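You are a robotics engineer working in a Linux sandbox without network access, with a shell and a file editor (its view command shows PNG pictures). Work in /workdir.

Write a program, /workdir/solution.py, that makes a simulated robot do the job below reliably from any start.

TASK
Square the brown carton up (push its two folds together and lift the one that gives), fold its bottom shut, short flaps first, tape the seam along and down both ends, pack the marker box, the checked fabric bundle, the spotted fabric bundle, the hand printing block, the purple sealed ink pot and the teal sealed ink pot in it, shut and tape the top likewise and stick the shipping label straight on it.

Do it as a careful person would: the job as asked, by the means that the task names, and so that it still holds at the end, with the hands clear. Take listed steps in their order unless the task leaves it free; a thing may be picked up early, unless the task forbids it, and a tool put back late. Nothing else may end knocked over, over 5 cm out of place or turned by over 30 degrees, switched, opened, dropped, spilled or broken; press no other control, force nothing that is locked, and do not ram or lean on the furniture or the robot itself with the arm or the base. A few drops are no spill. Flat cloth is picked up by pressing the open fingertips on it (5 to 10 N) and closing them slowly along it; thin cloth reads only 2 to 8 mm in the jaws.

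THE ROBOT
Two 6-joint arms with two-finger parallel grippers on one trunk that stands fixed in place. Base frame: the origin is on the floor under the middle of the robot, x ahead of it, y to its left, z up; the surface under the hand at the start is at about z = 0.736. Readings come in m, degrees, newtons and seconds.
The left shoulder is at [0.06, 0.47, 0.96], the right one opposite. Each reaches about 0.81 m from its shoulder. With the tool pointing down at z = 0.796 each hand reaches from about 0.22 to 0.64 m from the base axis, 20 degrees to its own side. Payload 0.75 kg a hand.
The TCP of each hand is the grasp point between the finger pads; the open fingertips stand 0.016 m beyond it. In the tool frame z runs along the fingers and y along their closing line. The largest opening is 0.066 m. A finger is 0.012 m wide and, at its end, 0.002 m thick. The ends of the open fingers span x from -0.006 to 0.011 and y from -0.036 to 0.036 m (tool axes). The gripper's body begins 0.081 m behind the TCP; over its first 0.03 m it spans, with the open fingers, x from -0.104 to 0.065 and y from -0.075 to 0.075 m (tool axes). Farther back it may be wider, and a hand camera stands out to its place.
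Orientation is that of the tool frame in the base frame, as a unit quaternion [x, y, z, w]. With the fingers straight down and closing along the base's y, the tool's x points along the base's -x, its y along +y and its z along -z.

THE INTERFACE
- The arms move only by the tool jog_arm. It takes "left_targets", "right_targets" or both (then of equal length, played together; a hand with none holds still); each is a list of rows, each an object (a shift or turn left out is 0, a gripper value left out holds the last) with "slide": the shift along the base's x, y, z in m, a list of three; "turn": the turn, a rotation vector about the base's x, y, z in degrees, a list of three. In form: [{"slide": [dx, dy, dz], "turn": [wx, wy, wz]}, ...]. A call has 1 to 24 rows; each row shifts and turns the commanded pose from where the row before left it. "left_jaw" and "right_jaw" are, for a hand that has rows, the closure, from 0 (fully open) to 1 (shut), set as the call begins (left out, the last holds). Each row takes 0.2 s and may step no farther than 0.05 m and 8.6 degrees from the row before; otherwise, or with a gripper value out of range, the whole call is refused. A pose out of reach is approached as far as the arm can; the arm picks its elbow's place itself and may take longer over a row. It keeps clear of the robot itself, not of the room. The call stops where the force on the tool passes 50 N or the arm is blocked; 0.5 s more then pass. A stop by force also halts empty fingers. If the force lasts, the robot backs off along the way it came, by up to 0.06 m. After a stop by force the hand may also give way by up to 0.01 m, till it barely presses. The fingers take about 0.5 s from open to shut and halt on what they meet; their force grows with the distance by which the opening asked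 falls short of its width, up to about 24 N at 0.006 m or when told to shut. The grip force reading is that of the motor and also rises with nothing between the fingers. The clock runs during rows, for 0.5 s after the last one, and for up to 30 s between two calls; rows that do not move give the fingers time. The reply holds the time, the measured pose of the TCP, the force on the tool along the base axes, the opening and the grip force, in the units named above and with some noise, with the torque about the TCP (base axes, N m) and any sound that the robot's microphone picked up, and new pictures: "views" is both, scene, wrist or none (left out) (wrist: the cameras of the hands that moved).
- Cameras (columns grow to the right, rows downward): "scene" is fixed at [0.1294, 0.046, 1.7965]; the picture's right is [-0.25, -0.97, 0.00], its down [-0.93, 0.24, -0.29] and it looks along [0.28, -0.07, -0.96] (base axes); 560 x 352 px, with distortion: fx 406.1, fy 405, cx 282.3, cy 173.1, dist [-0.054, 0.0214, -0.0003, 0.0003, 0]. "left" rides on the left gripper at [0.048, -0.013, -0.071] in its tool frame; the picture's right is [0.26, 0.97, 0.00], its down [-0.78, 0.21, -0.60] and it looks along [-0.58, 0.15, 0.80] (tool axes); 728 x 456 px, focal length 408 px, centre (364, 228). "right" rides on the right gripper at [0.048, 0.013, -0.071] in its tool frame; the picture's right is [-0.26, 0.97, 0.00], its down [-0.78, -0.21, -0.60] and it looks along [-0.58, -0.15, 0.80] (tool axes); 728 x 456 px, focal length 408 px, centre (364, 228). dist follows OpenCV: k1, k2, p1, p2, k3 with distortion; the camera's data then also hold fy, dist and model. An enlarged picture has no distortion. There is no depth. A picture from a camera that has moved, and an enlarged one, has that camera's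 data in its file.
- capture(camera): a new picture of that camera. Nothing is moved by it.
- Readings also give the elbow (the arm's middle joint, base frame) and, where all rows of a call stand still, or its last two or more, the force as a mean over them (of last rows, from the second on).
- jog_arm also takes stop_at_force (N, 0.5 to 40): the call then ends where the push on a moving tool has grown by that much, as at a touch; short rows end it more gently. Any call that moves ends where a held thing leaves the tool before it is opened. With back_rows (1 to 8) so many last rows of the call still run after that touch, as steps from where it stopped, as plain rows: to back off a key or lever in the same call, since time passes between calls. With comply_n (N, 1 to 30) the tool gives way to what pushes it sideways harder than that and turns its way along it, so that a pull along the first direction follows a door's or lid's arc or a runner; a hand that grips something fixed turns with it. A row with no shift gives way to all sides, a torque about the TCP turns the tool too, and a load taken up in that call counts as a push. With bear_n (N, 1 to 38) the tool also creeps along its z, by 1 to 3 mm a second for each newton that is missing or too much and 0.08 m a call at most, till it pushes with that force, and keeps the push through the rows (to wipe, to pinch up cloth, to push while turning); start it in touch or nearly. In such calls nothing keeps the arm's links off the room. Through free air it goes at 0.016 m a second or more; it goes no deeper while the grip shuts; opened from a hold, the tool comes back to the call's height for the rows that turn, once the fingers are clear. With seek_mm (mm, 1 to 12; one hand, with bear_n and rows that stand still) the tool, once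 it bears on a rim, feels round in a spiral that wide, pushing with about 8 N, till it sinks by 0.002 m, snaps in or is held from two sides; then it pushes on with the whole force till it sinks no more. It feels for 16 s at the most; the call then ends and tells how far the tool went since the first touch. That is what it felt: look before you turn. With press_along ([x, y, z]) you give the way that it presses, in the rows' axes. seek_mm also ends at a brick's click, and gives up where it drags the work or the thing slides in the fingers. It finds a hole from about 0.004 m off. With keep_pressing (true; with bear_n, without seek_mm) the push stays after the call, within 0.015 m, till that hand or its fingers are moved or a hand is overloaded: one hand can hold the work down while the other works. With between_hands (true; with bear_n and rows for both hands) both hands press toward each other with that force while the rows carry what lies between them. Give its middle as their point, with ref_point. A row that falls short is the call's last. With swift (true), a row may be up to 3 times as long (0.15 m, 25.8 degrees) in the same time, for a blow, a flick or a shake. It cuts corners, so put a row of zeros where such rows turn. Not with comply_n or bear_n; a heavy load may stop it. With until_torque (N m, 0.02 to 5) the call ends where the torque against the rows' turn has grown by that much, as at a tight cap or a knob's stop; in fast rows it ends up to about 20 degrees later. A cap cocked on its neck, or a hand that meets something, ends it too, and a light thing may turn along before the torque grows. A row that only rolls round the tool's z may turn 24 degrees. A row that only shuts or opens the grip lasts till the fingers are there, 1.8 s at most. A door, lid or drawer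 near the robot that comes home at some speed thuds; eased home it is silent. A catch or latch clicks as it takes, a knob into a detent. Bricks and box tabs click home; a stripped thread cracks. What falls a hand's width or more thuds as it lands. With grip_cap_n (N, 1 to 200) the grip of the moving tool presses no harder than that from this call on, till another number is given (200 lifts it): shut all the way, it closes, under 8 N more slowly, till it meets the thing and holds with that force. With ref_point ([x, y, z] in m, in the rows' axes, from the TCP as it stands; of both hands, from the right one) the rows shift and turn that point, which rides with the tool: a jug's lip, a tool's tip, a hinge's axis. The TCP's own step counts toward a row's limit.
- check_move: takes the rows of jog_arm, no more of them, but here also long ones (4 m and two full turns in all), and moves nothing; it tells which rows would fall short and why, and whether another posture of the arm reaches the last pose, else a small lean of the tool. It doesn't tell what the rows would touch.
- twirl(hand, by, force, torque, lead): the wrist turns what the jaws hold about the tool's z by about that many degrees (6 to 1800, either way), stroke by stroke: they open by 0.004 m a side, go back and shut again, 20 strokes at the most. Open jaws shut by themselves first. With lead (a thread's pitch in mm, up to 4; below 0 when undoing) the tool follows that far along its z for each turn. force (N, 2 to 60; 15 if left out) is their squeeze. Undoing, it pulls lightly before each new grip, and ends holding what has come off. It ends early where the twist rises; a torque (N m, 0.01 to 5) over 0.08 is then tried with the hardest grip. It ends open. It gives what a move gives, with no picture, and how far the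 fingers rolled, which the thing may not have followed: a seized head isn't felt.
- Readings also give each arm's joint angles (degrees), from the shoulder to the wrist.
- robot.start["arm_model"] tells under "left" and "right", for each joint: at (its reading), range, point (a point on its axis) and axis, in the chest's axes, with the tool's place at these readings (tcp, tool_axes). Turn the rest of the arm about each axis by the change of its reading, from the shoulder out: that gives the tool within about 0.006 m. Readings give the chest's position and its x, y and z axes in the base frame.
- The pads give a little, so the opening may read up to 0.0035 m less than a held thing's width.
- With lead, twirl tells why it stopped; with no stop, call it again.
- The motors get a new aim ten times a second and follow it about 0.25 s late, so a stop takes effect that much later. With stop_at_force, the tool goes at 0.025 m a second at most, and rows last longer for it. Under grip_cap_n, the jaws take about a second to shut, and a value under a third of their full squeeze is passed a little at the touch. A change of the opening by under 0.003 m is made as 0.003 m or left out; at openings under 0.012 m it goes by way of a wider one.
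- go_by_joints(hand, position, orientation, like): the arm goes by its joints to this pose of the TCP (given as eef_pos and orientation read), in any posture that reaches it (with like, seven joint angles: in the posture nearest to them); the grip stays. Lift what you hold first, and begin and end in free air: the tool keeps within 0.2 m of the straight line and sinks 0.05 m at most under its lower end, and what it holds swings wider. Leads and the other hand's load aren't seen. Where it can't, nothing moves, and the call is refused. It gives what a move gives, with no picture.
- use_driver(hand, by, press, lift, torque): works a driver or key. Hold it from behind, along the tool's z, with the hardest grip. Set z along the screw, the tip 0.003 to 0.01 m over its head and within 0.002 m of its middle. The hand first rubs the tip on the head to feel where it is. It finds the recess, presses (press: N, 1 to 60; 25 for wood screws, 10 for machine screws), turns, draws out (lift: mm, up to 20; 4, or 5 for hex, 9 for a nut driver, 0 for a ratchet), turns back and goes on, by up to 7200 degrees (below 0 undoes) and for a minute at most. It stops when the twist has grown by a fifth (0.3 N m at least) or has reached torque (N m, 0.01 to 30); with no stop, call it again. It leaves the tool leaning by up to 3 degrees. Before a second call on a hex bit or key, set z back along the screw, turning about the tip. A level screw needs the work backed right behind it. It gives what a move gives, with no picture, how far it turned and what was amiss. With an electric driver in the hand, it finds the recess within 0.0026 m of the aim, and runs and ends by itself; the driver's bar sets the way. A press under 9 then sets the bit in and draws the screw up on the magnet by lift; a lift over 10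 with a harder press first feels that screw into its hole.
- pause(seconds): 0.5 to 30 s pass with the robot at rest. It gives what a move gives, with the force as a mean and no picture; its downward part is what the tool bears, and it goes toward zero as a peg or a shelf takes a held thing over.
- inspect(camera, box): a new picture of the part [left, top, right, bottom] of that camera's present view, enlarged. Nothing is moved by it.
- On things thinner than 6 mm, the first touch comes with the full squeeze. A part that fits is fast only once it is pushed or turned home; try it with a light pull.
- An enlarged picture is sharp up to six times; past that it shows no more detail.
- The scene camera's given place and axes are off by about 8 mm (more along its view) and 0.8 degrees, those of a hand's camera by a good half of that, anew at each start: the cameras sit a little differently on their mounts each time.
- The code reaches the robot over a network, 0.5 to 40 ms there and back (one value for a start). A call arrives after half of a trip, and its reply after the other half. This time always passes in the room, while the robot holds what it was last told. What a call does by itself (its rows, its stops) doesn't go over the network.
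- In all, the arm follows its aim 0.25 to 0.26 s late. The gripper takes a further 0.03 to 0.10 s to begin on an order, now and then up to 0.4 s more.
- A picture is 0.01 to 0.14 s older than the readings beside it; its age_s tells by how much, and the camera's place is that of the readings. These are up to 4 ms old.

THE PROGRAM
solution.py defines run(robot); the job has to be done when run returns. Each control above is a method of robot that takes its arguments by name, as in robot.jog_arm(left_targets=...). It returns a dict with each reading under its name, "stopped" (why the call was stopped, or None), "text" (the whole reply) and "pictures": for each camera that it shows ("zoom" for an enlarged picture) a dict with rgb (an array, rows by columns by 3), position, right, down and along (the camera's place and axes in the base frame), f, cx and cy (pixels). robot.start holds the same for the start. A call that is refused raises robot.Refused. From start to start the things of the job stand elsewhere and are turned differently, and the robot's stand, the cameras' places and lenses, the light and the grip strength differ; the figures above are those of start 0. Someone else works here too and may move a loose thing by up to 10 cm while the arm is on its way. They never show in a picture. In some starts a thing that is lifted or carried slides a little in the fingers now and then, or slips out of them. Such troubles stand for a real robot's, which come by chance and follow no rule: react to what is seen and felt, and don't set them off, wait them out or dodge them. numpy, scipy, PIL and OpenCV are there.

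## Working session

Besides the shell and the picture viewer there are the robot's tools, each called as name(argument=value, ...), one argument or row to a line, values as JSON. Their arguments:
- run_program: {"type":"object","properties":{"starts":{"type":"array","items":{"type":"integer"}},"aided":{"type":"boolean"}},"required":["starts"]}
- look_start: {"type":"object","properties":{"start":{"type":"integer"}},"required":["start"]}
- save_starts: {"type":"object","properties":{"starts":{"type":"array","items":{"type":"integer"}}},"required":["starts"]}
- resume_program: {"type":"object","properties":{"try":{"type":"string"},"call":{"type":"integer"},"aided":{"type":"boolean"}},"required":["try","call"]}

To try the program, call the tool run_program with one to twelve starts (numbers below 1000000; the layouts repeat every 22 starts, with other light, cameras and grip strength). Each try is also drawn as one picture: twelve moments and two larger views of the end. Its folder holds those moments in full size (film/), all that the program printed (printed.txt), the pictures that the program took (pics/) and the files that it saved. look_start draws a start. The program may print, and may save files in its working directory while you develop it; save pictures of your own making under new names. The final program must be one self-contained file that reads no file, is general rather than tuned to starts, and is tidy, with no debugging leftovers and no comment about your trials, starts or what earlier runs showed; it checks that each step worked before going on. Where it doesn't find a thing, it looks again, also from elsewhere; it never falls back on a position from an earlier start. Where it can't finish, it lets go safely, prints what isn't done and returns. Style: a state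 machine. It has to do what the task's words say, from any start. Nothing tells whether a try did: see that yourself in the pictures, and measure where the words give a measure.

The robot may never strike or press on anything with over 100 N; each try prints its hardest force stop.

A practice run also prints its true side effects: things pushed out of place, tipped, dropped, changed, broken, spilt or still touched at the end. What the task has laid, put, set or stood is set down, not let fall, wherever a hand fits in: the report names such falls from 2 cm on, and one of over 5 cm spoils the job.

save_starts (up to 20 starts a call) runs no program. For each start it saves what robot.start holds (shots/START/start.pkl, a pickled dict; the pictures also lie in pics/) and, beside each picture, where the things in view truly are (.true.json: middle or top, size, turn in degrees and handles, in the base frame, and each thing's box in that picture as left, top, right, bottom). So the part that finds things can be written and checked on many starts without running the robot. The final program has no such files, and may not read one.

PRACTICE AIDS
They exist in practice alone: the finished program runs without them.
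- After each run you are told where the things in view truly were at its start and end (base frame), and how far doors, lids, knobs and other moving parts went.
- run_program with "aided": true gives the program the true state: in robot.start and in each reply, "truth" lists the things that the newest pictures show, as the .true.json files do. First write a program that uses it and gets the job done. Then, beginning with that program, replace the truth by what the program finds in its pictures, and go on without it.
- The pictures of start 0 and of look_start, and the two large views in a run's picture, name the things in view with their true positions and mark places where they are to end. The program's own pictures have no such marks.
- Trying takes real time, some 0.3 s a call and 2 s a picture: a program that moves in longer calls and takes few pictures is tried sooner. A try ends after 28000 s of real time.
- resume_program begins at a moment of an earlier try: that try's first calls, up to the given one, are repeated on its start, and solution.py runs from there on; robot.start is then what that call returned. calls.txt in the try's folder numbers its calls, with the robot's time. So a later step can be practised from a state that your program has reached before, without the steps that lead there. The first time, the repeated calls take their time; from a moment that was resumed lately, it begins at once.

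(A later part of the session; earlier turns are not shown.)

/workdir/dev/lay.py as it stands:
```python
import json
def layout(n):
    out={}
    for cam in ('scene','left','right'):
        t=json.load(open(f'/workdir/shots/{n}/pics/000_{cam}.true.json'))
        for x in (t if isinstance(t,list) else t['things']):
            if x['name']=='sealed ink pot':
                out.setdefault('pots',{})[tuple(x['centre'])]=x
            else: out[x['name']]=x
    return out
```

```bash
cd /workdir; sed -n 560,1102p src/60_job.py | head -c 29000
```

```text
        rig.move({left: left.goal, right: stroke._replace(along=-0.04).pose(90, 0.003)}, speed=0.06)
        self.press_lid(right)
        return self.fold_back

    def fold_back(self):
        """Let the back flap go, shut it from outside and hold both long flaps down with the left hand."""
        rig, left, right = self.rig, self.left, self.right
        back = self.carton.flaps[BACK]
        rig.move({left: left.goal.swung(back.hinge, back.axis, self.sprung[BACK] - LEVERED)}, speed=0.05)
        rig.grip({left: 0.036})
        rig.move({left: [left.goal.moved(self.carton.pose.R @ vec(-0.012, 0.075, height)) for height in (0.04, 0.07)]}, speed=0.08)
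        self.see_carton((90, 90, self.sprung[BACK], 90))
        axes = self.carton.pose.R
        stroke = Stroke(left, self.carton.flaps[BACK], 0.066, -0.05, axes @ pitched(-Y, 35), 0.019)
        rig.swing({left: posture(1, stroke.pose(15, 0.01).moved(axes @ vec(0, 0.16, 0.06)))}, speed=0.1)
        rig.move({left: [stroke.pose(15, 0.01).moved(axes @ vec(0, 0.05, 0.05)), stroke.pose(15, 0.01)]}, speed=0.08)
        self.bend(stroke, (45, 60, 75, 90))
        left.push_point = TIP
        right.relax()
        self.press_lid(left)
        rig.move({right: right.goal.moved(axes @ vec(-0.03, -0.05, 0.08))})
        self.park(right)
        self.see_carton(SHUT_FLAPS)
        if not self.stands_at(self.taping_sites[self.carton.upright]):
            raise Trouble("the carton has strayed")
        self.lid_held = True
        return self.take_gun

    def review_flaps(self):
        """Begin again at the last point where the flaps could be left to themselves."""
        site = self.taping_sites[self.carton.upright]
        self.put_down_gun()
        if self.lid_held and self.mishaps < 3:
            self.withdraw(self.right)
            self.press_lid(self.left)
            self.see_carton(SHUT_FLAPS)
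            if self.stands_at(site):
                return self.take_gun
        self.withdraw(*self.rig.arms)
        if not self.creased[BACK]:
            return self.brace
        stuck_down = self.rips["near half"] > 2
        self.slide_carton(site, SHUT_FLAPS if stuck_down else self.sprung)
        return self.steady_lid if stuck_down else self.retake_back_flap

    def retake_back_flap(self):
        rig, left, right, axes = self.rig, self.left, self.right, self.carton.pose.R
        back, upright = self.carton.flaps[BACK], self.left_stroke.pose(90)
        pinch = upright.swung(back.hinge, back.axis, self.sprung[BACK])
        before = pinch.moved(-0.07 * pinch.R[:, 2])
        rig.swing({left: posture(1, before.moved(0.05 * UP), -1)}, jaws={left: 0.03})
        rig.move({left: before}, speed=0.08)
        rig.settle(left)
        rig.move({left: pinch}, speed=0.05)
        rig.grip({left: SHUT})
        self.check_pinch(left)
        left.push_point, left.push = left.goal.local(back.hinge), -6 * UP
        rig.move({left: upright.swung(back.hinge, back.axis, LEVERED)}, speed=0.04)
        rig.swing({right: posture(-1, self.carton.pinch(-1).moved(axes @ vec(-0.04, 0, 0.055)))})
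        return self.fold_front

    @property
    def steadying(self):
        """The left hand's pose on the taped-down back flap, clear of the gun's way."""
        return self.carton.lid.then(touching(vec(0.058, 0.03, 0), UP, pitched(heading(-150), 42)))

    def steady_lid(self):
        self.rig.swing({self.left: posture(1, self.steadying.moved(0.08 * UP))}, jaws={self.left: SHUT})
        self.rig.move({self.left: self.steadying}, speed=0.04)
        self.left.push_point = TIP
        self.press_lid(self.left)
        self.lid_held = True
        return self.take_gun

    # ---- taping

    def take_gun(self):
        rig, right = self.rig, self.right
        self.find(self.gun, right, GUN_HEIGHT)
        grip = self.gun.pose.then(GUN_GRIP)

        def merit(option):
            turn, bend = option
            postures = [posture(-1, grip.swung(grip.p, UP, turn).moved(height * UP), bend) for height in (0, 0.05)]
            return min(6, *(min(ease(q), 110 - abs(q[3] - 30)) for q in postures)) - 0.3 * abs(turn)

        turn, bend = max(itertools.product(range(-12, 13, 2), (1, -1)), key=merit)
        grip = grip.swung(grip.p, UP, turn)
        over = posture(-1, grip.moved(0.05 * UP), bend)
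        rig.swing({right: raised(-1, over, 0.15)}, jaws={right: 0.045})
        rig.swing({right: over})
        rig.settle(right)
        self.confirm(self.gun, rig.look(right))
        rig.move({right: grip.moved(0.022 * UP)}, speed=0.05)
        rig.move({right: grip}, speed=0.012)
        rig.grip({right: SHUT})
        self.check_gun()
        self.gun_in_hand = gun_held()
        if self.gun_rest is None:
            self.gun_rest = over
        rig.move({right: grip.moved(0.05 * UP)}, speed=0.05)
        rig.swing({right: raised(-1, over, 0.2)}, speed=0.12)
        return self.tape_near_end

    def see_gun_in_hand(self):
        """Show the gun to the left hand and to the camera above, and find how it sits in the fingers."""
        rig, right = self.rig, self.right
        rig.swing({right: posture(-1, self.gun_hand(-0.17, 0.025, 0).moved(0.03 * self.carton.pose.R[:, 0]))}, speed=0.1)
        self.check_gun()
        views = [rig.look(self.left), rig.overlook(right.pose.at(*self.gun_in_hand.p), 0.15)]

        def tape(*slip):
            return [right.pose.then(gun_held(*slip)).points(piece) for piece in GUN_TAPE]

        slip = fit(views, ("tape",), tape, (1.5, 0, 0), (3, 0.004, 0.002), stiffness=30, doubt=0.25)
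        self.gun_in_hand = gun_held(*slip)

    def check_gun(self):
        if abs(self.right.opening - HANDLE) > 0.004:
            raise Trouble("the tape gun is not held by its handle")

    def gun_hand(self, y, z, lean):
        return self.carton.lid.then(gun_taping(y, z, lean)).then(self.gun_in_hand.inverse())

    def move_gun(self, *stations, push=(0, 0, 0), speed=0.05):
        self.right.push_point, self.right.push = self.gun_in_hand.p, self.carton.pose.R @ vec(*push)
        self.rig.move({self.right: [self.gun_hand(*station) for station in stations]}, speed=speed)

    def lay_tape(self, stretch, start, end, toward, force):
        """Set the roller on the carton and roll it to another station, listening for the tape to run off."""
        rig, right = self.rig, self.right
        way = vec(0, *np.subtract(end, start)[:2])
        for index, station in enumerate(np.linspace(start, end, round(norm(way) / 0.01) + 1)):
            before = rig.sounds["rip"]
            if index == 0 or right.lag() @ self.carton.pose.R @ unit(way) > 0.014:
                self.move_gun(station - 0.009 * vec(*toward[1:], 0))
                rig.settle(right, within=0.002, gain=0.7)
            self.move_gun(station, push=force * (toward + 0.2 * unit(way) * (index > 0)), speed=0.03)
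            self.rips[stretch] += rig.sounds["rip"] - before
            self.check_gun()
        if self.rips[stretch] < norm(way) / 0.035:
            raise Trouble(f"the tape did not run onto the {stretch}")

    def tape_near_end(self):
        self.see_gun_in_hand()
        wall = -HALF_LONG - BOARD - ROLLER
        self.move_gun((wall - 0.016, 0, -5))
        self.lay_tape("near end", (wall, -0.042, -5), (wall, -0.009, -5), Y, 5)
        self.move_gun((wall - 0.002, 0.02, -5))
        return self.tape_seam

    def tape_seam(self):
        """Tape half of the seam, which then holds the flaps, and the rest with the left hand out of the way."""
        rig, left, lid = self.rig, self.left, self.carton.lid
        self.lay_tape("near half", (-0.108, ROLLER, -7), (0.01, ROLLER, -7), -UP, 6)
        left.relax()
        rig.move({left: left.goal.moved(0.01 * UP)}, speed=0.03)
        rig.move({left: [left.goal.moved(lid.R @ vec(0.01, 0.05, 0.04)), self.steadying.moved(0.015 * UP)]}, jaws={left: SHUT})
        rig.move({left: self.steadying}, speed=0.04)
        self.press_lid(left)
        self.move_gun((0.01, 0.04, -7))
        self.flip_wrist(self.gun_hand(0.01, 0.04, 14))
        self.lay_tape("far half", (0.015, ROLLER, 14), (0.114, ROLLER, 14), -UP, 6)
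        return self.tape_far_end

    def flip_wrist(self, goal):
        """Bend the right wrist the other way while the roller stays put; its joints cannot roll the whole seam."""
        right, roller = self.right, self.gun_in_hand.p
        start, end = right.goal_q, posture(-1, goal, -1)
        roll = (start[3] + start[5] + end[3] + end[5]) / 2
        bends = start[3:], (start[3], 8, roll - start[3]), (start[3], -8, roll - start[3]), (end[3], -8, roll - end[3]), end[3:]
        wrists = np.vstack([np.linspace(*bends[:2], 8), np.linspace(*bends[2:4], 20), np.linspace(*bends[3:], 8)])
        track = [np.r_[optimize.least_squares(lambda q: tool_pose(-1, np.r_[q, wrist]).at(*roller) - goal.at(*roller),
                                              start[:3]).x, wrist] for wrist in wrists]
        self.rig.play({right: track[:8]})
        self.rig.go_by_joints(right, track[8])
        self.rig.play({right: track[8:]})
        self.rig.settle(right)

    def tape_far_end(self):
        wall = HALF_LONG + BOARD + ROLLER
        self.move_gun((0.11, 0.02, 14), (wall + 0.004, 0.02, 25), (wall + 0.004, 0, 52))
        self.lay_tape("far end", (wall, -0.015, 55), (wall, -0.041, 55), -Y, 5)
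        self.move_gun((wall, -0.038, 38), push=-2 * Y)
        self.move_gun((wall + 0.015, -0.04, 30), (wall + 0.015, 0.03, 25))
        self.move_gun((0.08, 0.1, 14), speed=0.1)
        return self.put_gun_back

    def put_gun_back(self):
        rig, left = self.rig, self.left
        left.relax()
        self.lid_held = False
        rig.move({left: [left.goal.moved(0.01 * UP), left.goal.moved(self.carton.pose.R @ vec(0, 0.05, 0.08))]}, speed=0.08)
        self.park(left)
        self.put_down_gun()
        return self.check_tape

    def put_down_gun(self):
        """If the right hand holds the gun, lift it clear of the carton and lay it where it lay."""
        rig, right, over = self.rig, self.right, self.gun_rest
        if self.gun_in_hand and right.holds:
            right.relax()
            x, y, z = self.carton.lid.local(right.goal.at(*self.gun_in_hand.p))
            if math.hypot(x, y) < 0.2 and z < 0.06:
                outward = self.carton.pose.R @ vec(0, math.copysign(0.015, y), 0) * (z < 0.005)
                rig.move({right: [right.goal.moved(outward), right.goal.moved(outward + (0.06 - z) * UP)]}, speed=0.05)
            rig.swing({right: raised(-1, over, 0.2)}, speed=0.12)
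            rig.swing({right: over}, speed=0.12)
            rig.settle(right)
            rig.move({right: right.goal.moved(-0.026 * UP)}, speed=0.04)
            self.gun_in_hand = self.gun_rest = None
            rig.move({right: right.goal.moved(-0.019 * UP)}, speed=0.012)
            rig.grip({right: 0.045})
            rig.move({right: right.goal.moved(0.05 * UP)}, speed=0.08)
            rig.swing({right: raised(-1, over, 0.15)})
            self.park(right)
        self.gun_in_hand = None

    def check_tape(self):
        if seam_contrast(self.see_carton(SHUT_FLAPS), self.carton.lid).min() < 0.05:
            raise Trouble("the tape does not cover the seam")
        self.end_stage()
        return self.take_label if self.carton.upright else self.turn_straight

    # ---- turning the carton over

    def carry_between(self, hold, way, push, bend, folds=SHUT_FLAPS):
        """Take the carton between the hands, as `hold` places them, through a list of frames and let it go."""
        rig, arms = self.rig, self.rig.arms

        def hands(pose, gap=0.0):
            return {arm: hold(arm.side, pose, gap) for arm in arms}

        rig.swing({arm: posture(arm.side, pose, bend) for arm, pose in hands(way[0].moved(0.11 * UP), 0.03).items()})
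        self.confirm_carton(folds)
        rig.move(hands(way[0], 0.015), speed=0.1)
        rig.settle(*arms, within=0.002)
        rig.move(hands(way[0]), speed=0.02)
        for pose in way:
            for arm in arms:
                arm.push_point, arm.push = TIP, arm.side * pose.R @ push
            rig.move(hands(pose), speed=0.04)
        for arm in arms:
            arm.relax()
        rig.move(hands(way[-1], 0.02), speed=0.03)
        rig.move(hands(way[-1].moved(0.1 * UP), 0.03))
        self.park(*arms)

    def slide_carton(self, site, folds=SHUT_FLAPS):
        """Unless the carton stands at a site, slide it there by two opposite edges."""
        self.see_carton(folds)
        if not self.stands_at(site):
            self.rig.grip(dict.fromkeys(self.rig.arms, WIDE))
            self.carry_between(self.carton.at_corners, [self.carton.pose.toward(site, done) for done in np.linspace(0, 1, 6)], -3 * heading(50), 1, folds)
            self.carton = self.carton._replace(pose=site)
            self.see_carton(folds)

    def turn_straight(self):
        """Turn the carton on the table until its front faces the robot."""
        self.slide_carton(placed(self.standing_sites[0].p[0], -0.05, self.table, 8))
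        if abs(self.carton.pose.yaw) > 25:
            raise Trouble("the carton has not turned")
        return self.lay_over

    def lay_over(self):
        """Lift the carton between two fingertips near its front, so that it swings onto its back, and lay it down."""
        ahead, height = 0.064, 0.124
        start = self.carton.pose.then(placed(-ahead, 0, height, 0))
        end = placed(0.42, -0.05, self.table + HALF_WIDE + BOARD + ahead, 0)
        top = start.toward(end, 0.7)
        self.rig.grip(dict.fromkeys(self.rig.arms, SHUT))
        self.carry_between(at_ends, [start, top.moved((self.table + 0.21 - top.p[2]) * UP), end], -4.5 * Y, -1)
        return self.see_which_way_up

    def see_which_way_up(self):
        """The carton's top shows the tape before it is turned, is plain while it lies, and open afterwards."""
        def box(x, y, yaw):
            return Carton(placed(x, y, self.table, yaw), 90, False)

        spot = self.spot_carton(WALL + FLAP)[1]
        view = self.rig.overlook(spot, 0.23)
        seen = box(*fit([view], CARD, lambda *place: box(*place).pieces(SHUT_FLAPS), (*spot[:2], 0), (0.02, 0.02, 10)))
        if np.median(seam_contrast(view, seen.lid)) > 0.05:
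            self.carton = seen._replace(upright=self.carton.upright)
            return self.brace if self.carton.upright else self.turn_straight
        self.carton = seen._replace(upright=True)
        self.see_lying_carton(seen.pose.at(-FLAP / 2, 0, HALF_WIDE))
        return self.stand_up

    def review_box(self):
        self.withdraw(*self.rig.arms)
        return self.see_which_way_up

    # ---- packing

    def let_go(self):
        rig, right = self.rig, self.right
        rig.grip({right: 0.046})
        rig.move({right: [right.goal.moved(self.carton.pose.R @ shift) for shift in (vec(0, -0.035, 0.06), vec(-0.03, -0.1, 0.07))]}, speed=0.08)
        self.park(right)
        if self.stages[0][1] == "review_box":
            self.end_stage()
        return self.take_good

    def best_grip(self, good, pose, grips):
        """Of some grips on a good at a pose, the hand's pose that is easiest and keeps clear, and its merit."""
        hand, carton = hand_points(good.gape), [np.vstack(self.carton.pieces())]

        def merit(grip):
            q, points = posture(1, grip), grip.points(hand)
            if ease(q) < -20:
                return -200
            room = min(self.room(points, good), clearance(points, carton) - 0.009, 0.004)
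            return min(ease(q), 3) + 1500 * room - 25 * abs(grip.R[2, 1]) - 0.01 * abs(q[5] + 40)

        best = max((pose.then(placed(0, 0, 0, turn)).then(grip) for grip in grips for turn in range(0, 360, good.period)), key=merit)
        return best, merit(best)

    @property
    def above_pick(self):
        """Higher than the carton's flaps, and a little farther from them."""
        return lifted(1, self.pick.moved(0.1 * level(shoulder(1) - self.pick.p)), 0.235)

    def grip_good(self, grip):
        rig, left, good = self.rig, self.left, self.goods[0]
        self.pick, over = grip, grip.moved(0.045 * UP)
        rig.swing({left: posture(1, self.above_pick)}, jaws={left: good.gape - 0.007 * (self.mishaps % 2)})
        rig.move({left: over})
        rig.settle(left)
        self.confirm(good, rig.look(left))
        for height in (0.028, 0.014, 0):
            rig.move({left: grip.moved(height * UP)}, speed=0.04)
            if left.lag()[2] < -0.008:
                raise Trouble(f"the fingers do not get down beside the {good.name}")
        rig.settle(left, within=0.002, tries=1)
        rig.grip({left: SHUT}, grip_cap_n=10)

    def take_good(self):
        rig, left, good = self.rig, self.left, self.goods[0]
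        self.see_carton()
        if not self.stands_at(self.standing_sites[1]) and not self.rips["drawn"]:
            self.rips["drawn"] += 1
            return self.brace
        self.find(good, left)
        if self.carton.contains(good.pose.p):
            return self.next_good
        grip = self.best_grip(good, good.pose, good.square_grips)[0]
        if ease(posture(1, grip)) < -2:
            return self.draw_good_near
        self.grip_good(grip)
        self.check_good()
        rig.move({left: grip.moved(0.045 * UP)}, speed=0.05)
        self.check_good()
        rig.move({left: self.above_pick}, speed=0.12)
        return self.stow_good

    def draw_good_near(self):
        """Take a good that lies too far off for a square grip any way at all, and slide it to a better place."""
        rig, left, good = self.rig, self.left, self.goods[0]
        grip, start = self.best_grip(good, good.pose, good.far_grips)[0], good.pose
        body = np.array(list(itertools.product(*np.linspace(good.low, good.high, 5).T)))
        home = bearing(shoulder(1) - start.p)

        def hand(pose):
            return pose.then(start.inverse().then(grip))

        def merit(pose):
            swept = np.vstack([start.toward(pose, done).points(body) for done in (0.5, 1)])
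            room = min(self.room(swept, good), clearance(swept, [np.vstack(self.carton.pieces())]), 0.008)
            return (self.best_grip(good, pose, [good.grip()])[1] + self.best_grip(good, pose, [start.inverse().then(grip)])[1]
                    + 1000 * room - 40 * norm(pose.p - start.p) - 0.02 * abs(wrap(pose.yaw - start.yaw)))

        shifts = [np.zeros(3)] + [length * heading(home + aside) for length in (0.025, 0.05, 0.08) for aside in (-50, 0, 50)]
        end = max((start.swung(start.p, UP, turn).moved(shift) for shift in shifts for turn in range(-45, 46, 15)), key=merit)
        self.grip_good(grip)
        rig.move({left: [hand(start.toward(end, done)).moved(0.002 * (done < 1) * UP) for done in (0, 0.33, 0.67, 1)]}, speed=0.04)
        self.withdraw(left)
        self.find(good, left)
        if norm(good.pose.p - start.p) < 0.01 and abs(wrap(good.pose.yaw - start.yaw, good.period)) < 8:
            raise Trouble(f"the {good.name} cannot be drawn nearer")
        return self.take_good

    def put_down_good(self):
        """If the left hand holds a good, put it back where it lay."""
        rig, left = self.rig, self.left
        if left.holds and left.opening > 0.01 and self.pick:
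            if norm(left.goal.p - self.pick.p) > 0.06:
                self.rise(left)
                rig.swing({left: posture(1, self.above_pick)}, speed=0.12)
                rig.move({left: self.pick.moved(0.045 * UP)}, speed=0.12)
            place, self.pick = self.pick, None
            rig.move({left: place}, speed=0.03)

    def review_good(self):
        self.put_down_good()
        self.withdraw(*self.rig.arms)
        return self.take_good

    def check_good(self):
        if abs(self.left.opening - self.goods[0].width + 0.002) > 0.006:
            raise Trouble(f"the {self.goods[0].name} is not in the hand")

    def stow_good(self):
        rig, left, good, carton = self.rig, self.left, self.goods[0], self.carton.pose
        hand = carton.then(good.stowed())
        inward = carton.R @ (-0.25 * good.slot.p[1] * Y)
        entry = tip_at(carton.at(0, 0.025 - good.along, 0.23), carton.R @ pitched(-Y, good.lean + 12))
        rig.swing({left: posture(1, entry)}, speed=0.12)
        self.confirm_carton()
        self.check_good()
        rig.move({left: hand.moved(inward + 0.12 * UP)}, speed=0.06)
        rig.settle(left)
        for height in (0.09, 0.07, 0.05, 0.03, 0.01):
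            rig.move({left: hand.moved(inward * min(1, height / 0.1) + height * UP)}, speed=0.05)
            if height > 0.02 and left.lag()[2] < -0.01:
                raise Trouble("the hand does not go into the carton")
        rig.move({left: hand.moved(-0.001 * UP)}, speed=0.02)
        rig.settle(left, within=0.002, tries=1)
        rig.grip({left: good.width + 0.009})
        rig.move({left: [hand.moved(inward * 0.5 + 0.05 * UP), hand.moved(inward + 0.12 * UP), entry]}, speed=0.07)
        rig.grip({left: SHUT}, grip_cap_n=10)
        if left.opening > 0.01:
            raise Trouble(f"the {good.name} has come out again")
        rig.grip({left: WIDE}, grip_cap_n=200)
        self.park(left)
        return self.next_good

    def next_good(self):
        self.goods.pop(0)
        self.pick = None
        self.end_stage()
        return self.take_good if self.goods else self.brace

    # ---- labelling

    def take_label(self):
        """Pinch the end of the label that stands out from the feeder, and peel it off."""
        rig, right = self.rig, self.right
        self.slide_carton(self.taping_sites[1])
        self.find(self.label, right, LABEL_HEIGHT)
        label = self.label.pose

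        def before(slant, bend):
            return posture(-1, label.then(label_grip(slant).moved(-0.035 * heading(slant))), bend)

        self.slant, bend = max(itertools.product(range(55, 81, 5), (1, -1)),
                               key=lambda way: min(ease(before(*way)), 0) + 0.4 * way[0] - way[1])
        grip, near = label.then(label_grip(self.slant)), before(self.slant, bend)
        rig.swing({right: raised(-1, near, 0.2)}, jaws={right: 0.026})
        rig.swing({right: near})
        rig.settle(right)
        self.confirm(self.label, rig.overlook(label.p, 0.14), 0.004)
        rig.move({right: grip}, speed=0.04)
        rig.settle(right, tries=1)
        rig.grip({right: SHUT})
        rig.move({right: [grip.moved(label.R @ shift) for shift in (vec(-0.01, 0, 0.01), vec(-0.02, 0, 0.07))]}, speed=0.03)
        self.see_label_in_hand()
        rig.swing({right: raised(-1, right.goal_q, 0.19)}, speed=0.12)
        return self.lay_label

    def see_label_in_hand(self):
        """The hand's pose in the frame of the label that hangs from it."""
        grip = label_grip(self.slant)
        held = self.right.pose.then(grip.inverse())
        view = self.rig.overlook(held.p, 0.12)

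        def pieces(x, y, yaw):
            return [held.then(placed(x, y, 0, yaw)).points(piece) for piece in hanging_label()]

        x, y, yaw = fit([view], self.label.colours, pieces, (0, 0, 0), (0.005, 0.005, 5), doubt=0.4)
        if share(view, self.label.colours, outline(view, pieces(x, y, yaw))) < 0.5 or math.hypot(x, y) > 0.014:
            raise Trouble("the label does not hang from the fingers")
        return grip if math.hypot(x, y) < 0.004 and abs(yaw) < 3 else placed(x, y, 0, yaw).inverse().then(grip)

    @property
    def label_place(self):
        """On the front flap, along the seam; farther from the robot where the wrist needs the room."""
        return self.carton.lid.then(placed(-0.0445, 0.0018 * (self.slant - 80), 0, -90))

    def lay_label(self):
        """Let the hanging end of the label down on the carton, then the rest."""
        rig, right, place = self.rig, self.right, self.label_place
        way = [place.then(placed(*shift, 0)) for shift in ((0.013, 0.004, 0.07), (0.01, 0.004, 0.045), (0.001, 0.002, 0.025), (-0.003, 0.002, 0.011))]
        over = posture(-1, way[0].then(label_grip(self.slant)), -1)
        rig.swing({right: raised(-1, over, 0.14)}, speed=0.15)
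        rig.swing({right: over}, speed=0.1)
        rig.settle(right)
        self.confirm_carton(SHUT_FLAPS)
        grip = self.see_label_in_hand()
        rig.move({right: way[0].then(grip)}, speed=0.03)
        rig.settle(right)
        self.label_laid = True
        rig.move({right: [pose.then(grip) for pose in way[1:]]}, speed=0.025)
        return self.press_label

    def press_label(self):
        """Hold the label down while the right hand slips out, and press it on all over."""
        rig, left, right, place = self.rig, self.left, self.right, self.label_place

        def fingers(along, height=0.0):
            return place.then(touching(vec(along, 0, height), UP, pitched(heading(-20), 37)))

        def press(along):
            left.relax()
            rig.move({left: [left.goal.moved(0.006 * UP), fingers(along, 0.012)]}, speed=0.08)
            left.push_point, left.push = TIP, -8 * UP
            rig.move({left: fingers(along)}, speed=0.02)

        rig.swing({left: raised(1, posture(1, fingers(0.01)), 0.08)}, jaws={left: 0.03})
        press(0.01)
        if norm(right.goal.p - place.p) < 0.1:
            rig.move({right: right.goal.moved(0.003 * UP)}, speed=0.01, jaws={right: 0.01})
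            rig.move({right: right.goal.moved(place.R @ vec(-0.012, -0.03, 0))}, speed=0.02)
            rig.move({right: right.goal.moved(place.R @ vec(0.02, -0.03, 0.12))}, speed=0.08)
        self.park(right)
        for along in (0.047, 0.029, -0.01, -0.029, -0.047):
            press(along)
        self.withdraw(left)
        return self.check_label

    def check_label(self):
        self.see_carton(SHUT_FLAPS)
        lid = self.carton.lid
        label = self.label.search(self.rig.overlook(lid.p, 0.16), lid.p[2], lid.p)
        if not label or abs(wrap(label.yaw - lid.yaw, 90)) > 6 or norm(label.p - self.label_place.p) > 0.03:
            raise Trouble("the label is not straight on the carton")
        self.end_stage()

    def review_label(self):
        right = self.right
        if self.label_laid:
            self.withdraw(self.left)
            return self.press_label
        if right.jaw == SHUT and self.mishaps % 2:
            self.rise(right, 0.3)
            self.see_carton(SHUT_FLAPS)
            return self.lay_label
        self.withdraw(*self.rig.arms)
        return self.take_label


def run(robot):
    Job(robot).run()
```

```bash
cd /workdir; cat src/20_rig.py
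```

```text
# ----------------------------------------------------------------- cameras

# Colours are log(red / green) and log(blue / green), less the same of the table's top.
PALETTE = {"table": (0, 0), "grey": (0.13, 0.1), "card": (0.34, -0.2), "tape": (0.55, -0.8), "red": (1.1, 0),
           "blue": (-0.47, 0.58), "teal": (-0.5, 0.16), "purple": (0.38, 0.62), "pink": (0.42, 0.25),
           "green": (-0.3, -0.3), "lilac": (0.22, 0.35)}


class View:
    """A picture, the pose of its camera (axes: right, down, along) and how the table looks to that camera."""

    def __init__(self, picture, pose, tint=None):
        self.rgb, self.pose, self.tint = picture["rgb"], pose, tint
        self.f = vec(picture["f"], picture.get("fy") or picture["f"])
        self.centre = vec(picture["cx"], picture["cy"]) - 0.5
        self.dist = picture.get("dist")

    def project(self, points):
        d = self.pose.local(points)
        xy = d[..., :2] / np.maximum(d[..., 2:], 1e-3)
        if self.dist is not None:
            r2 = (xy ** 2).sum(-1, keepdims=True)
            xy = xy * (1 + r2 * (self.dist[0] + r2 * self.dist[1]))
        return self.centre + self.f * xy

    def rays(self, pixels):
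        xy = (np.asarray(pixels, float) - self.centre) / self.f
        if self.dist is not None:
            r2 = (xy ** 2).sum(-1, keepdims=True)
            xy = xy / (1 + r2 * (self.dist[0] + r2 * self.dist[1]))
        return np.concatenate([xy, np.ones_like(xy[..., :1])], -1) @ self.pose.R.T

    def at_height(self, pixels, z):
        rays = self.rays(pixels)
        return self.pose.p + rays * ((z - self.pose.p[2]) / rays[..., 2:])

    def shows(self, pixels, border=2):
        rows, columns = self.rgb.shape[:2]
        return ((pixels >= border) & (pixels <= vec(columns, rows) - 1 - border)).all(-1)

    @cached_property
    def shades(self):
        """Each pixel's two colour numbers and its log brightness."""
        red, green, blue = cv2.split(np.log(cv2.GaussianBlur(np.float32(self.rgb), (0, 0), 0.8) + 4))
        return np.dstack([red - green, blue - green, green])

    def shades_at(self, points):
        columns, rows = np.int32(np.clip(self.project(points), 0, vec(*self.rgb.shape[1::-1]) - 1)).T
        return self.shades[rows, columns]

    @cached_property
    def colours(self):
        shades = self.shades - self.tint
        nearest = np.argmin([((shades[..., :2] - colour) ** 2).sum(-1) for colour in PALETTE.values()], axis=0)
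        colours = {name: nearest == index for index, name in enumerate(PALETTE)}
        colours["table"] &= shades[..., 2] > -0.8
        paper = np.uint8(colours["grey"] & (shades[..., 2] > 0))
        colours["white"] = cv2.morphologyEx(paper, cv2.MORPH_CLOSE, np.ones((7, 7), np.uint8)) > 0
        return colours

    def painted(self, *names):
        return np.any([self.colours[name] for name in names], axis=0)

    def evidence(self, colours):
        return np.float32(self.painted(*colours)) - np.float32(self.painted("table"))


def stated_pose(picture):
    u, _, vt = np.linalg.svd(np.column_stack([picture["right"], picture["down"], picture["along"]]))
    return Pose(np.array(picture["position"], float), u @ vt)


def scene_camera(stated, error):
    return Pose(stated.p + error[:3], turned(error[3:]) @ stated.R)


def hand_camera(side, q, stated, error):
    """Where a hand's camera truly is; `error` holds the joints' zero errors and the shift and turn of its mount."""
    on_tool = tool_pose(side, q).inverse().then(stated)
    return tool_pose(side, q + error[:6]).then(Pose(on_tool.p + error[6:9], turned(error[9:]) @ on_tool.R))


# -------------------------------------------------------------------- arms

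class Arm:
    """One arm: its readings, corrected to true poses, and what it has been told."""

    SAG = vec(0, 0.22, -0.17, 0, 0, 0), vec(0, 0.146, 0.162, 0.69, 0.16, 0.66)
    FRICTION = vec(0.1, 0.2, 0.16, 0.1, 0.2, 0.19), vec(0, 0.083, 0.079, 0.2, 0.064, 0)
    STIFFNESS = vec(73, 220, 260, 57, 100, 9.5)

    def __init__(self, name, side):
        self.name, self.side = name, side
        self.error = np.zeros(12)
        self.push_point, self.jaw = TIP, WIDE
        self.reading = self.read_q = self.opening = self.tint = self.table = None
        self.aim = self.goal_q = self.push = self.twist = self.trim = self.strain = self.driven = None

    def read(self, reply):
        name = self.name
        self.reading = Pose(np.array(reply[name + "_eef_pos"], float),
                            Rotation.from_quat(reply[name + "_orientation"]).as_matrix())
        coarse = np.delete(reply[name + "_joint angles"], 2)
        fine = joints_for(self.side, self.reading, coarse)[0]
        self.read_q = fine if abs(coarse[4]) > 8 else np.r_[fine[:3], coarse[3:]]
        self.opening = reply[name + "_opening"]

    @property
    def q(self):
        return self.read_q + self.error[:6]

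    @property
    def pose(self):
        return tool_pose(self.side, self.q)

    @property
    def goal(self):
        return tool_pose(self.side, self.goal_q)

    @property
    def holds(self):
        return self.jaw == SHUT and self.opening > 0.0012

    def rest(self):
        """Take note that the robot now aims at the pose where the arm stands."""
        self.aim, self.goal_q = self.reading, self.q
        self.strain = np.zeros(6)
        self.relax()

    def relax(self, push=(0, 0, 0)):
        """From the next move on, press with nothing but the given force."""
        self.push, self.twist, self.trim, self.driven = vec(*push), np.zeros(3), np.zeros(6), np.zeros(6)

    def correct(self, gain):
        """Trim the aim by what the joints now miss their goal."""
        miss = self.goal_q - self.q
        wanting = np.abs(miss) > vec(0.06, 0.08, 0.08, 0.25, 0.2, 0.4)
        self.trim = np.clip(self.trim + gain * miss * wanting, -3, 3)
        self.driven = np.where(wanting, np.sign(miss), self.driven)

    def levers(self, q):
        tool, axes, points = linkage(self.side, q)
        return np.cross(axes, tool.at(*self.push_point) - points)

    def lag(self):
        return self.goal.at(*self.push_point) - self.pose.at(*self.push_point)

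    def give(self, direction):
        """How far the hand yields along a direction for each newton."""
        return float(((self.levers(self.goal_q) @ direction) ** 2 / self.STIFFNESS).sum())

    def aims(self, track):
        """The poses to command so that the joints follow a track in spite of sag, friction and the push wanted."""
        torques = self.levers(track[-1]) @ self.push + linkage(self.side, track[-1])[1] @ self.twist
        strains = np.linspace(self.strain, self.trim + np.degrees(torques / self.STIFFNESS), len(track) + 1)
        aims = []
        for q, strain in zip(track, strains[1:]):
            self.driven = np.clip(self.driven + (q - self.goal_q) / 0.1, -1, 1)
            self.goal_q, self.strain = q, strain
            load = weight_torques(self.side, q)
            lead = (self.FRICTION[0] + self.FRICTION[1] * np.abs(load)) * self.driven - self.SAG[0] - self.SAG[1] * load
            aims.append(tool_pose(self.side, q - self.error[:6] + lead + strain))
        return aims

    def row_to(self, aim):
        row = {"slide": (aim.p - self.aim.p).tolist(), "turn": turn_of(aim.R @ self.aim.R.T).tolist()}
        self.aim = aim
        return row


def steps_between(a, b, slide, turn):
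    return math.ceil(max(norm(b.p - a.p) / slide, norm(turn_of(b.R @ a.R.T)) / turn, 1e-9))


def subdivided(paths, slide, turn):
    """Paths of equal length, given from their starts, in steps that are small enough and keep time."""
    steps = {arm: [] for arm in paths}
    for leg in range(1, len(next(iter(paths.values())))):
        count = max(steps_between(path[leg - 1], path[leg], slide, turn) for path in paths.values())
        for arm, path in paths.items():
            steps[arm] += [path[leg - 1].toward(path[leg], step / count) for step in range(1, count + 1)]
    return steps


def evened(tracks, most=7):
    """Joint tracks of equal length, given from their starts, with more steps where a joint would turn fast."""
    jumps = np.max([np.abs(np.diff(track, axis=0)).max(1) for track in tracks.values()], axis=0)
    return {arm: [q for a, b, jump in zip(track, track[1:], jumps) for q in np.linspace(a, b, int(jump / most) + 2)[1:]]
            for arm, track in tracks.items()}


class Rig:
    """The robot, moved and seen in true coordinates."""

    ROW_TIME, MAX_ROWS, MAX_SLIDE, MAX_TURN = 0.2, 24, 0.049, 8.5

    def __init__(self, robot):
        self.robot = robot
        self.left, self.right = self.arms = Arm("left", 1), Arm("right", -1)
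        self.scene_error, self.scene_tint = np.zeros(6), None
        self.scene_picture = robot.start["pictures"]["scene"]
        self.reply, self.sounds = None, Counter()
        self.note(robot.start)
        for arm in self.arms:
            arm.rest()

    def note(self, reply):
        self.sounds.update((reply.get("heard") or "").split(", "))
        if "left_eef_pos" in reply:
            self.reply = reply
            for arm in self.arms:
                arm.read(reply)

    def call(self, control, **arguments):
        try:
            reply = getattr(self.robot, control)(**arguments)
        except self.robot.Refused as refusal:
            raise Trouble(f"{control} was refused: {refusal}") from refusal
        self.note(reply)
        return reply

    def drive(self, arms, control, **arguments):
        """A call that moves arms. Where it is cut short, they are left aiming at where they stand."""
        try:
            reply = self.call(control, **arguments)
            if reply["stopped"] or "out of reach" in reply["text"]:
                raise Trouble(reply["stopped"] or "a pose was out of reach")
        except Trouble:
            for arm in arms:
                arm.rest()
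            raise

    def go_by_joints(self, arm, q):
        """Go to a posture through free air; afterwards the robot's aim is known exactly."""
        arm.aim = arm.aims([q])[0]
        self.drive([arm], "go_by_joints", hand=arm.name, position=arm.aim.p.tolist(), like=np.insert(q, 2, 0).tolist(),
                   orientation=Rotation.from_matrix(arm.aim.R).as_quat().tolist())

    def cross(self, arm, track, **options):
        """Play a joint track in free air; where the wrist passes through straight, only going by joints works."""
        track = np.vstack([arm.goal_q, track])
        bend = track[:, 4] * np.sign(track[-1, 4])
        if bend.min() < 0:
            before = max(np.flatnonzero(bend < -12), default=0)
            after = min(np.flatnonzero(bend > 12), default=len(track) - 1)
            self.play({arm: track[:before + 1]}, **options)
            self.go_by_joints(arm, track[after])
            track = track[after:]
        self.play({arm: track}, **options)

    def play(self, tracks, jaws=None, **options):
        """Play joint tracks of equal length, a row for each entry; `jaws` gives openings."""
        for arm in tracks.keys() & (jaws or {}):
            arm.jaw, options[arm.name + "_jaw"] = jaws[arm], 1 - jaws[arm] / WIDE
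        aims = subdivided({arm: [arm.aim] + arm.aims(track) for arm, track in tracks.items()},
                          self.MAX_SLIDE, self.MAX_TURN)
        length = len(next(iter(aims.values())))
        for part in np.array_split(np.arange(length), math.ceil(length / self.MAX_ROWS)):
            rows = {arm.name + "_targets": [arm.row_to(aims[arm][i]) for i in part] for arm in tracks}
            self.drive(tracks, "jog_arm", **rows, **options)

    def pace(self, speed):
        """The shift and the turn of a row at a speed."""
        return speed * self.ROW_TIME, float(np.clip(speed * self.ROW_TIME * 230, 2, 7))

    def move(self, paths, speed=0.15, **options):
        """Take each hand straight to a pose, or through a list of poses; all hands keep step."""
        paths = {arm: [arm.goal] + ([path] if isinstance(path, Pose) else list(path)) for arm, path in paths.items()}
        tracks = {arm: [arm.goal_q] for arm in paths}
        for arm, poses in subdivided(paths, *self.pace(speed)).items():
            for pose in poses:
                q, margin = joints_for(arm.side, pose, tracks[arm][-1])
                if margin < 0:
                    raise Trouble(f"the {arm.name} hand cannot reach {np.round(pose.p, 2)}")
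                tracks[arm].append(q)
        self.play(evened(tracks), **options)

    def swing(self, postures, speed=0.2, **options):
        """Take each arm to a posture by even turns of its joints."""
        rows = 1
        for arm, q in postures.items():
            if (q < JOINT_RANGE[:, 0]).any() or (q > JOINT_RANGE[:, 1]).any() or q[2] < 20:
                raise Trouble(f"the {arm.name} arm cannot take the posture {np.round(q)}")
            if q[4] * arm.goal_q[4] < 0:
                straight = arm.goal_q + (q - arm.goal_q) * arm.goal_q[4] / (arm.goal_q[4] - q[4])
                bent = vec(0, 0, 0, 0, math.copysign(12, q[4]), 0)
                self.swing({arm: straight - bent}, speed, **options)
                self.go_by_joints(arm, straight + bent)
            way = {arm: [tool_pose(arm.side, q) for q in np.linspace(arm.goal_q, q, 3)]}
            rows = max(rows, len(subdivided(way, *self.pace(speed))[arm]), math.ceil(np.abs(q - arm.goal_q).max() / 8))
        self.play({arm: np.linspace(arm.goal_q, q, rows + 1)[1:] for arm, q in postures.items()}, **options)

    def hold(self, *arms, rows=1, **options):
        self.play({arm: [arm.goal_q] * rows for arm in arms}, **options)

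    def grip(self, openings, **options):
        self.hold(*openings, rows=3, jaws=openings, **options)

    def settle(self, *arms, within=0.0012, tries=3, gain=0.85):
        """Trim the aim of hands that stand in free air until they are where they were sent."""
        for _ in range(tries):
            off = [arm for arm in arms if norm(arm.lag()) > within]
            if not off:
                return
            for arm in off:
                arm.correct(gain)
            self.hold(*off)

    def view_of(self, picture, arm=None):
        stated = stated_pose(picture)
        if arm is None:
            return View(picture, scene_camera(stated, self.scene_error), self.scene_tint)
        return View(picture, hand_camera(arm.side, arm.read_q, stated, arm.error), arm.tint)

    def look(self, arm):
        return self.view_of(self.call("capture", camera=arm.name)["pictures"][arm.name], arm)

    def enlarge(self, centre, radius):
        """The scene camera's picture of what lies within a radius of a point, as the robot gives it."""
        whole = self.view_of(self.scene_picture)
        size = vec(*whole.rgb.shape[1::-1])
        half = np.minimum(whole.f[0] * radius / norm(centre - whole.pose.p) * size / size[1], size / 2)
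        middle = np.clip(whole.project(centre), half, size - half)
        box = [int(round(v)) for v in (*(middle - half), *(middle + half))]
        return self.call("inspect", camera="scene", box=box)["pictures"]["zoom"]

    def overlook(self, centre, radius):
        return self.view_of(self.enlarge(centre, radius))
```

```bash
cd /workdir; cat dev/jobhooks.py dev/dry.py dev/dryall.py dev/mk.sh dev/ed.py
```

```text
import pickle, glob, traceback
np.set_printoptions(precision=4,suppress=True,linewidth=200)
LOG=[]; RESUME=None; STOP=None; SNAPS=(); BASE=[0]
import builtins
def print(*a,**k):
    with open('dev.txt','a') as f: builtins.print(*a,file=f,**k)
def N(): return BASE[0]+len(LOG)
_call=Rig.call
def _logged(self,control,**kw):
    try: r=_call(self,control,**kw)
    except Trouble:
        LOG.append(dict(n=N()+1,name=control,kw=kw,r={},pics={})); raise
    LOG.append(dict(n=N()+1,name=control,kw=kw,goal={a.name:a.goal_q for a in self.arms},q={a.name:a.q for a in self.arms},push={a.name:a.push for a in self.arms},
        r={k:v for k,v in r.items() if k!='pictures'},pics={k:{a:b for a,b in v.items() if a!='rgb'} for k,v in (r.get('pictures') or {}).items()}))
    if r.get('stopped'): print(N(),'STOPPED',r['stopped'][:100])
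    for line in r.get('text','').split('\n'):
        if ('heard' in line and 'rip' not in line and 'snap' not in line) or 'short' in line: print(N(),'NOTE',line[:170])
    return r
Rig.call=_logged
VIEWS={}
_view=Rig.view_of
def _viewed(self,picture,arm=None):
    v=_view(self,picture,arm)
    if picture is not self.scene_picture and v.tint is not None:
        VIEWS[N()]=dict(pic={k:x for k,x in picture.items() if k!='rgb'},png=cv2.imencode('.png',v.rgb)[1],pose=tuple(v.pose),tint=v.tint,cam=arm.name if arm else 'zoom')
    return v
Rig.view_of=_viewed
LASTFIT=[None]; _fit=fit
def fit(*a,**k): LASTFIT[0]=_fit(*a,**k); return LASTFIT[0]
def truths():
    for e in LOG[::-1]:
        if e['r'].get('truth'): return e['r']['truth']
    return []
def truth(name):
    for e in LOG[::-1]:
        for t in e['r'].get('truth') or []:
            if t['name']==name: return t
def wall():
    w=[x['now'] if 'back' not in x['name'] else 180-x['now'] for x in truths() if x['name'].endswith('wall')]; return w[0] if w else None
def flapstate(): return ' '.join(f"{x['name'].split()[2][0]}{x['name'].split()[3][0]}{x['now']:.0f}" for x in truths() if 'flap' in x['name'] and abs(x['now'])>2.5 and abs(x['now']-90)>0.7)
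def cstat(job,tag=''):
    t=truth('brown carton'); c=job.carton
    if not t: return
    mine=min((c.pose.at(*(s*(HALF_WIDE*heading(c.corner-90)+X*BOARD/2)+UP*(c.rim-WALL/2))) for s in (1,-1)),key=lambda p:norm(p-t['centre']))
    print(f"   {N()} {tag} seen {c.pose.p[:2].round(3)} {bearing(c.pose.R[:,1])-90:.0f} th {c.corner:.0f}/{wall() and round(wall())} err {np.round((mine-t['centre'])*1000)} {wrap(bearing(c.pose.R[:,1])-t['yaw'],180):.1f} t{t['tilt']} {flapstate()}")
def show(job,tag,*arms):
    for a in arms or job.rig.arms:
        print(f'   {N()} {tag} {a.name[0]}',a.q.round(),'e',np.round((a.pose.p-a.goal.p)*1000,1),'F',np.round(job.rig.reply[a.name+'_ft_force']),'op',round(a.opening*1000,1))
def snap(job,name,centre=None,radius=0.24):
    v=job.rig.overlook(np.asarray(job.carton.middle if centre is None else centre,float),radius); cv2.imwrite(f's{N():03d}_{name}.png',v.rgb[:,:,::-1]); return v
def wsnap(job,name,arm):
    v=job.rig.look(arm); cv2.imwrite(f's{N():03d}_{name}.png',v.rgb[:,:,::-1]); return v
def lab(job,tag,arm=None):
    if arm: wsnap(job,'lw_'+tag,arm)
    B=job.label_place if job.right.goal.p[1]>-0.25 or tag=='done' else job.label.pose
    snap(job,'l_'+tag,B.p,0.12); t=truth('shipping label')
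    print('  ',N(),tag,np.round(B.local(t['centre'])*1000),round(wrap(t['yaw']+90-B.yaw,180)),t['tilt'],np.round((np.array(t['foot_top_z'])-B.p[2])*1000),'op',job.right.opening,'e',np.round((job.right.pose.p-job.right.goal.p)@B.R*1000))
def drawn(v,pieces,col=(0,255,255)):
    im=v.rgb.copy(); cv2.drawContours(im,cv2.findContours(outline(v,pieces),1,2)[0],-1,col,1); return im
class _P(pickle.Pickler):
    def persistent_id(s,o):
        if o is ROBOT: return 'ROBOT'
        if isinstance(o,type) and globals().get(o.__name__) is o and o is not Counter: return o.__name__
class _U(pickle.Unpickler):
    def persistent_load(s,n): return globals()[n]
class DevJob(Job):
    def step(self,state):
        name=state.__name__; self.count=getattr(self,'count',Counter()); key=f'{name}{self.count[name] or ""}'
        with open(f'state_{key}.pkl','wb') as f: _P(f).dump((N(),name,self.__dict__))
        self.count[name]+=1
        print(f'== {N()} {key} t={self.rig.reply["clock"]:.0f} k={self.crease_strength:.2f}')
        if key==STOP: return None
        after=super().step(state)
        if SNAPS=='all' or name in SNAPS or after is None:
            if self.carton: snap(self,key); print('      ',flapstate())
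        return after
    def see_carton(self,*a,**k):
        try: return super().see_carton(*a,**k)
        finally: cstat(self)
    def see_lying_carton(self,*a,**k):
        try: return super().see_lying_carton(*a,**k)
        finally: cstat(self)
    def see_flat_carton(self,*a,**k):
        try: return super().see_flat_carton(*a,**k)
        finally: cstat(self)
    def check_carton(self,view,pieces):
        region=outline(view,pieces); print(f'      card {share(view,CARD,region):.2f} table {share(view,("table",),region):.3f}',end=''); super().check_carton(view,pieces)
    def see_gun_in_hand(self):
        super().see_gun_in_hand(); t=truth('red tape gun')
        if t: print('   gun err',np.round((self.right.pose.then(self.gun_in_hand).local(t['centre'])-(-0.1415,0.0505,-0.002))*1000),t['tilt'])
    def confirm(self,thing,v,*a):
        p=thing.refine([v],thing.pose)
        ts=[t for t in truths() if t['name'][-7:]==thing.name[-7:]]; t=min(ts,key=lambda t:norm(t['centre']-p.p),default=None); off=vec(-0.1415,0.0505,0)*(thing is self.gun)
        if t: print('   ',thing.name[:6],'scene',((thing.pose.local(t['centre'])-off)*1000).round()[:2],round(wrap(thing.pose.yaw-t['yaw'],90)),'hand',((p.local(t['centre'])-off)*1000).round()[:2],round(wrap(p.yaw-t['yaw'],90)),f'sh {share(v,thing.colours,outline(v,thing.at(p))):.2f}')
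        super().confirm(thing,v,*a)
    def confirm_carton(self,*a):
        try: super().confirm_carton(*a)
        finally: print('    cc',(LASTFIT[0]*(1000,1000,1)).round(1))
    def see_label_in_hand(self):
        try: return super().see_label_in_hand()
        finally: print('    lh',(LASTFIT[0]*(1000,1000,1)).round(1))
    def check_label(self):
        try: return super().check_label()
        finally: lab(self,'done')
    def stow_good(self):
        after=super().stow_good(); self.rig.overlook(self.carton.middle,0.2)
        print('    in:',*[f"{t['name'][:4]} {(self.carton.pose.local(t['centre'])*1000).round()} {t.get('tilt')}" for t in truths() if 'carton' not in t['name'] and np.abs(self.carton.pose.local(t['centre'])).max()<0.12],flapstate())
        return after
    def lay_tape(self,*a):
        n=N(); s=self.rig.sounds['snap']; r=super().lay_tape(*a); print(f'   rips {r} snaps {self.rig.sounds["snap"]-s} calls {N()-n}',(self.carton.lid.local(self.right.pose.at(*self.gun_in_hand.p))*1000).round()); return r
    def feel_table(self,poses):
        t=self.table; super().feel_table(poses); print(f"   table seen {t:.4f} felt {self.left.table:.4f} {self.right.table:.4f} edge {self.edge.p[0]:.3f} {self.edge.yaw:.0f}")
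def run(robot):
    global ROBOT
    ROBOT=robot
    try:
        if RESUME:
            job=DevJob.__new__(DevJob)
            BASE[0],name,d=_U(open(f'/workdir/runs/{RESUME[0]}/state_{RESUME[1]}.pkl','rb')).load(); d.pop('remedy',0); job.__dict__.update(d)
            if 'patch' in globals(): patch(job)
            state=getattr(job,RESUME[2] if len(RESUME)>2 else name)
            while state: state=job.step(state)
        else: job=DevJob(robot); job.run()
        with open('state_end.pkl','wb') as f: _P(f).dump((N(),'end',job.__dict__))
        print('end',N())
    except Exception: print(traceback.format_exc()[-900:])
    finally: pickle.dump(LOG,open('log.pkl','wb')); pickle.dump(VIEWS,open('views.pkl','wb'))
exec(open('/workdir/dev/lib.py').read());exec(open('/workdir/dev/lay.py').read())
def lab(*a): pass
class DryRig(Rig):
    def __init__(s):
        s.left,s.right=s.arms=Arm('left',1),Arm('right',-1); s.trace=[]; s.reply={}; s.sounds=Counter(); s.time=0
        for a in s.arms: a.read_q=PARKED.copy(); a.reading=a.pose; a.rest(); a.opening=WIDE
    def play(s,tracks,jaws=None,**o):
        for a,op in (jaws or {}).items(): a.opening=op
        n=len(next(iter(tracks.values()))); s.time+=0.2*n+0.5
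        for i in range(n):
            for a,t in tracks.items():
                jump=np.abs(t[i]-a.goal_q).max(); a.goal_q=a.read_q=np.array(t[i]); s.trace.append((a.side,a.goal_q,jump,s.left.goal_q,s.right.goal_q,a.opening))
    def go_by_joints(s,a,q): a.goal_q=a.read_q=np.array(q); s.time+=2
    def heard(s,x): return True
    def look(s,a): pass
    def overlook(s,*a): pass
class Dry(Job):
    def __init__(s,n,edge=0.27,gun=None):
        global Rig
        keep=Rig; Rig=lambda r:DryRig(); Job.__init__(s,None); Rig=keep
        l=s.l=layout(n); c=l['brown carton']; s.table=s.left.table=s.right.table=c['foot_top_z'][0]; yaw=c['yaw']+90
        m=np.array(c['centre'])-heading(yaw+90)*HALF_WIDE; s.carton=Carton(lying(*m[:2],s.table,yaw,2),2,False); G=pickle.load(open("/workdir/tmp/guns.pkl","rb"))[n]; s.edge=placed(*G["edge"]); s.gunp=gun or placed(*(G["gun"] or (0.68,-0.32,0.76,6)))
    def find(s,thing,arm,height=0.0):
        if thing.pose: return
        if thing is s.gun: thing.pose=s.gunp or placed(0.604,-0.381,s.table+height,4); return
        t=s.l.get(thing.name) or sorted(s.l['pots'].values(),key=lambda x:x['centre'][0])[-('teal' in thing.name)]
        thing.pose=placed(*t['centre'][:2],s.table+height,wrap(t['yaw']+90*('marker' not in thing.name),thing.period))
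    def confirm(s,*a): pass
    def confirm_carton(s,*a): pass
    def check_label(s): pass
    def check_tape(s): return s.take_label if s.carton.upright else s.turn_straight
    def see_label_in_hand(s): return label_grip(s.slant)
    def see_lying_carton(s,middle,corner=90): s.carton=Carton(lying(*middle[:2],s.table,0,corner),corner,s.carton.upright)
    def see_carton(s,*a,**k): pass
    def see_flat_carton(s): pass
    def squeeze(s,st,*a,**k):
        Job.squeeze(s,st,*a); c=(st[-1]+(2,))[2]; return math.sqrt(0.24**2+0.17**2+2*0.24*0.17*cos(c))
    def feel_table(s,p): pass
    def check_pinch(s,a): pass
    def check_gun(s): pass
    def check_good(s): pass
    def see_gun_in_hand(s): s.rig.swing({s.right: posture(-1, s.gun_hand(-0.17, 0.025, 0).moved(0.03 * s.carton.pose.R[:, 0]))})
    def lay_tape(s,a,b,*t): s.move_gun(a,b); return 9
    def report(s,name):
        o=f'{name:14s} t={s.rig.time:.0f}'
        for side in (1,-1):
            T=[t for t in s.rig.trace if t[0]==side]
            if T:
                Q=np.array([t[1] for t in T]); W=np.array([linkage(side,q)[2][3] for q in Q]); m=min((Q-JOINT_RANGE[:,0]).min(),(JOINT_RANGE[:,1]-Q).min()); low=W[W[:,0]<0.2]
                o+=f" | {'LR'[side<0]} q2 {Q[:,2].min():.0f} q4 {Q[np.abs(Q[:,4]).argmin(),4]:.0f} rng {m:.0f} jump {max(t[2] for t in T):.0f}"+(f" wrist {low[low[:,2].argmin()].round(2)}" if len(low) and low[:,2].min()<0.98 else '')
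        s.rig.trace=[]; return o
def dry(n,show=None,**k):
    j=Dry(n,**k); state=j.take_stock
    while state:
        name=state.__name__
        try: state=state()
        except Trouble as e: print(n,name,'TROUBLE',e); state=None
        r=j.report(name)
        if show is None or name in show: print(n,r)
    return j
exec(open('/workdir/dev/dry.py').read())
class D2(Dry):
    def see_carton(s,*a,**k):
        if sys._getframe(1).f_code.co_name=='crease_walls': s.carton=s.carton.sheared(72)
    def grip_good(s,g):
        Job.grip_good(s,g); s.g0=g
    def withdraw(s,*a):
        if sys._getframe(1).f_code.co_name=='draw_good_near':
            g=s.goods[0]; g.pose=s.left.goal.then(s.g0.inverse().then(g.pose))
        Job.withdraw(s,*a)
import re
for n in range(20):
    j=D2(n); state=j.take_stock; k=0
    while state and k<90:
        name=state.__name__; k+=1
        try: state=state()
        except Trouble as e: print(n,name,'TROUBLE',e); state=None
        r=j.report(name)
        if any(int(x)<38 for x in re.findall(r'q2 (\d+)',r)) or any(int(x)<3 for x in re.findall(r'rng (-?\d+)',r)) or any(int(x)>9 for x in re.findall(r'jump (\d+)',r)) or name in sys.argv[2:] and str(n) in sys.argv[1].split(','): print(n,r)
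    if k>=90: print(n,'LOOP',name)
print('done')
#!/bin/bash
# mk.sh 'python config lines' [extra files]
cd /workdir/dev; c="$1"; shift; (cat ../src/*.py jobhooks.py "$@"; echo; echo "$c") > ../solution.py; python3 -m py_compile ../solution.py
def sub(p,a,b,count=1):
    p='/workdir/'+p if '/' in p else [f for f in __import__('glob').glob('/workdir/src/*.py') if p in f][0]
    s=open(p).read(); assert a in s,('missing',a[:70]); assert count!=1 or s.count(a)==1,('many',a[:70]); open(p,'w').write(s.replace(a,b))
def span(p,a,b,new):
    p='/workdir/'+p if '/' in p else [f for f in __import__('glob').glob('/workdir/src/*.py') if p in f][0]
    s=open(p).read(); i=s.index(a); j=s.index(b,i) if b else len(s); open(p,'w').write(s[:i]+new+s[j:])
```

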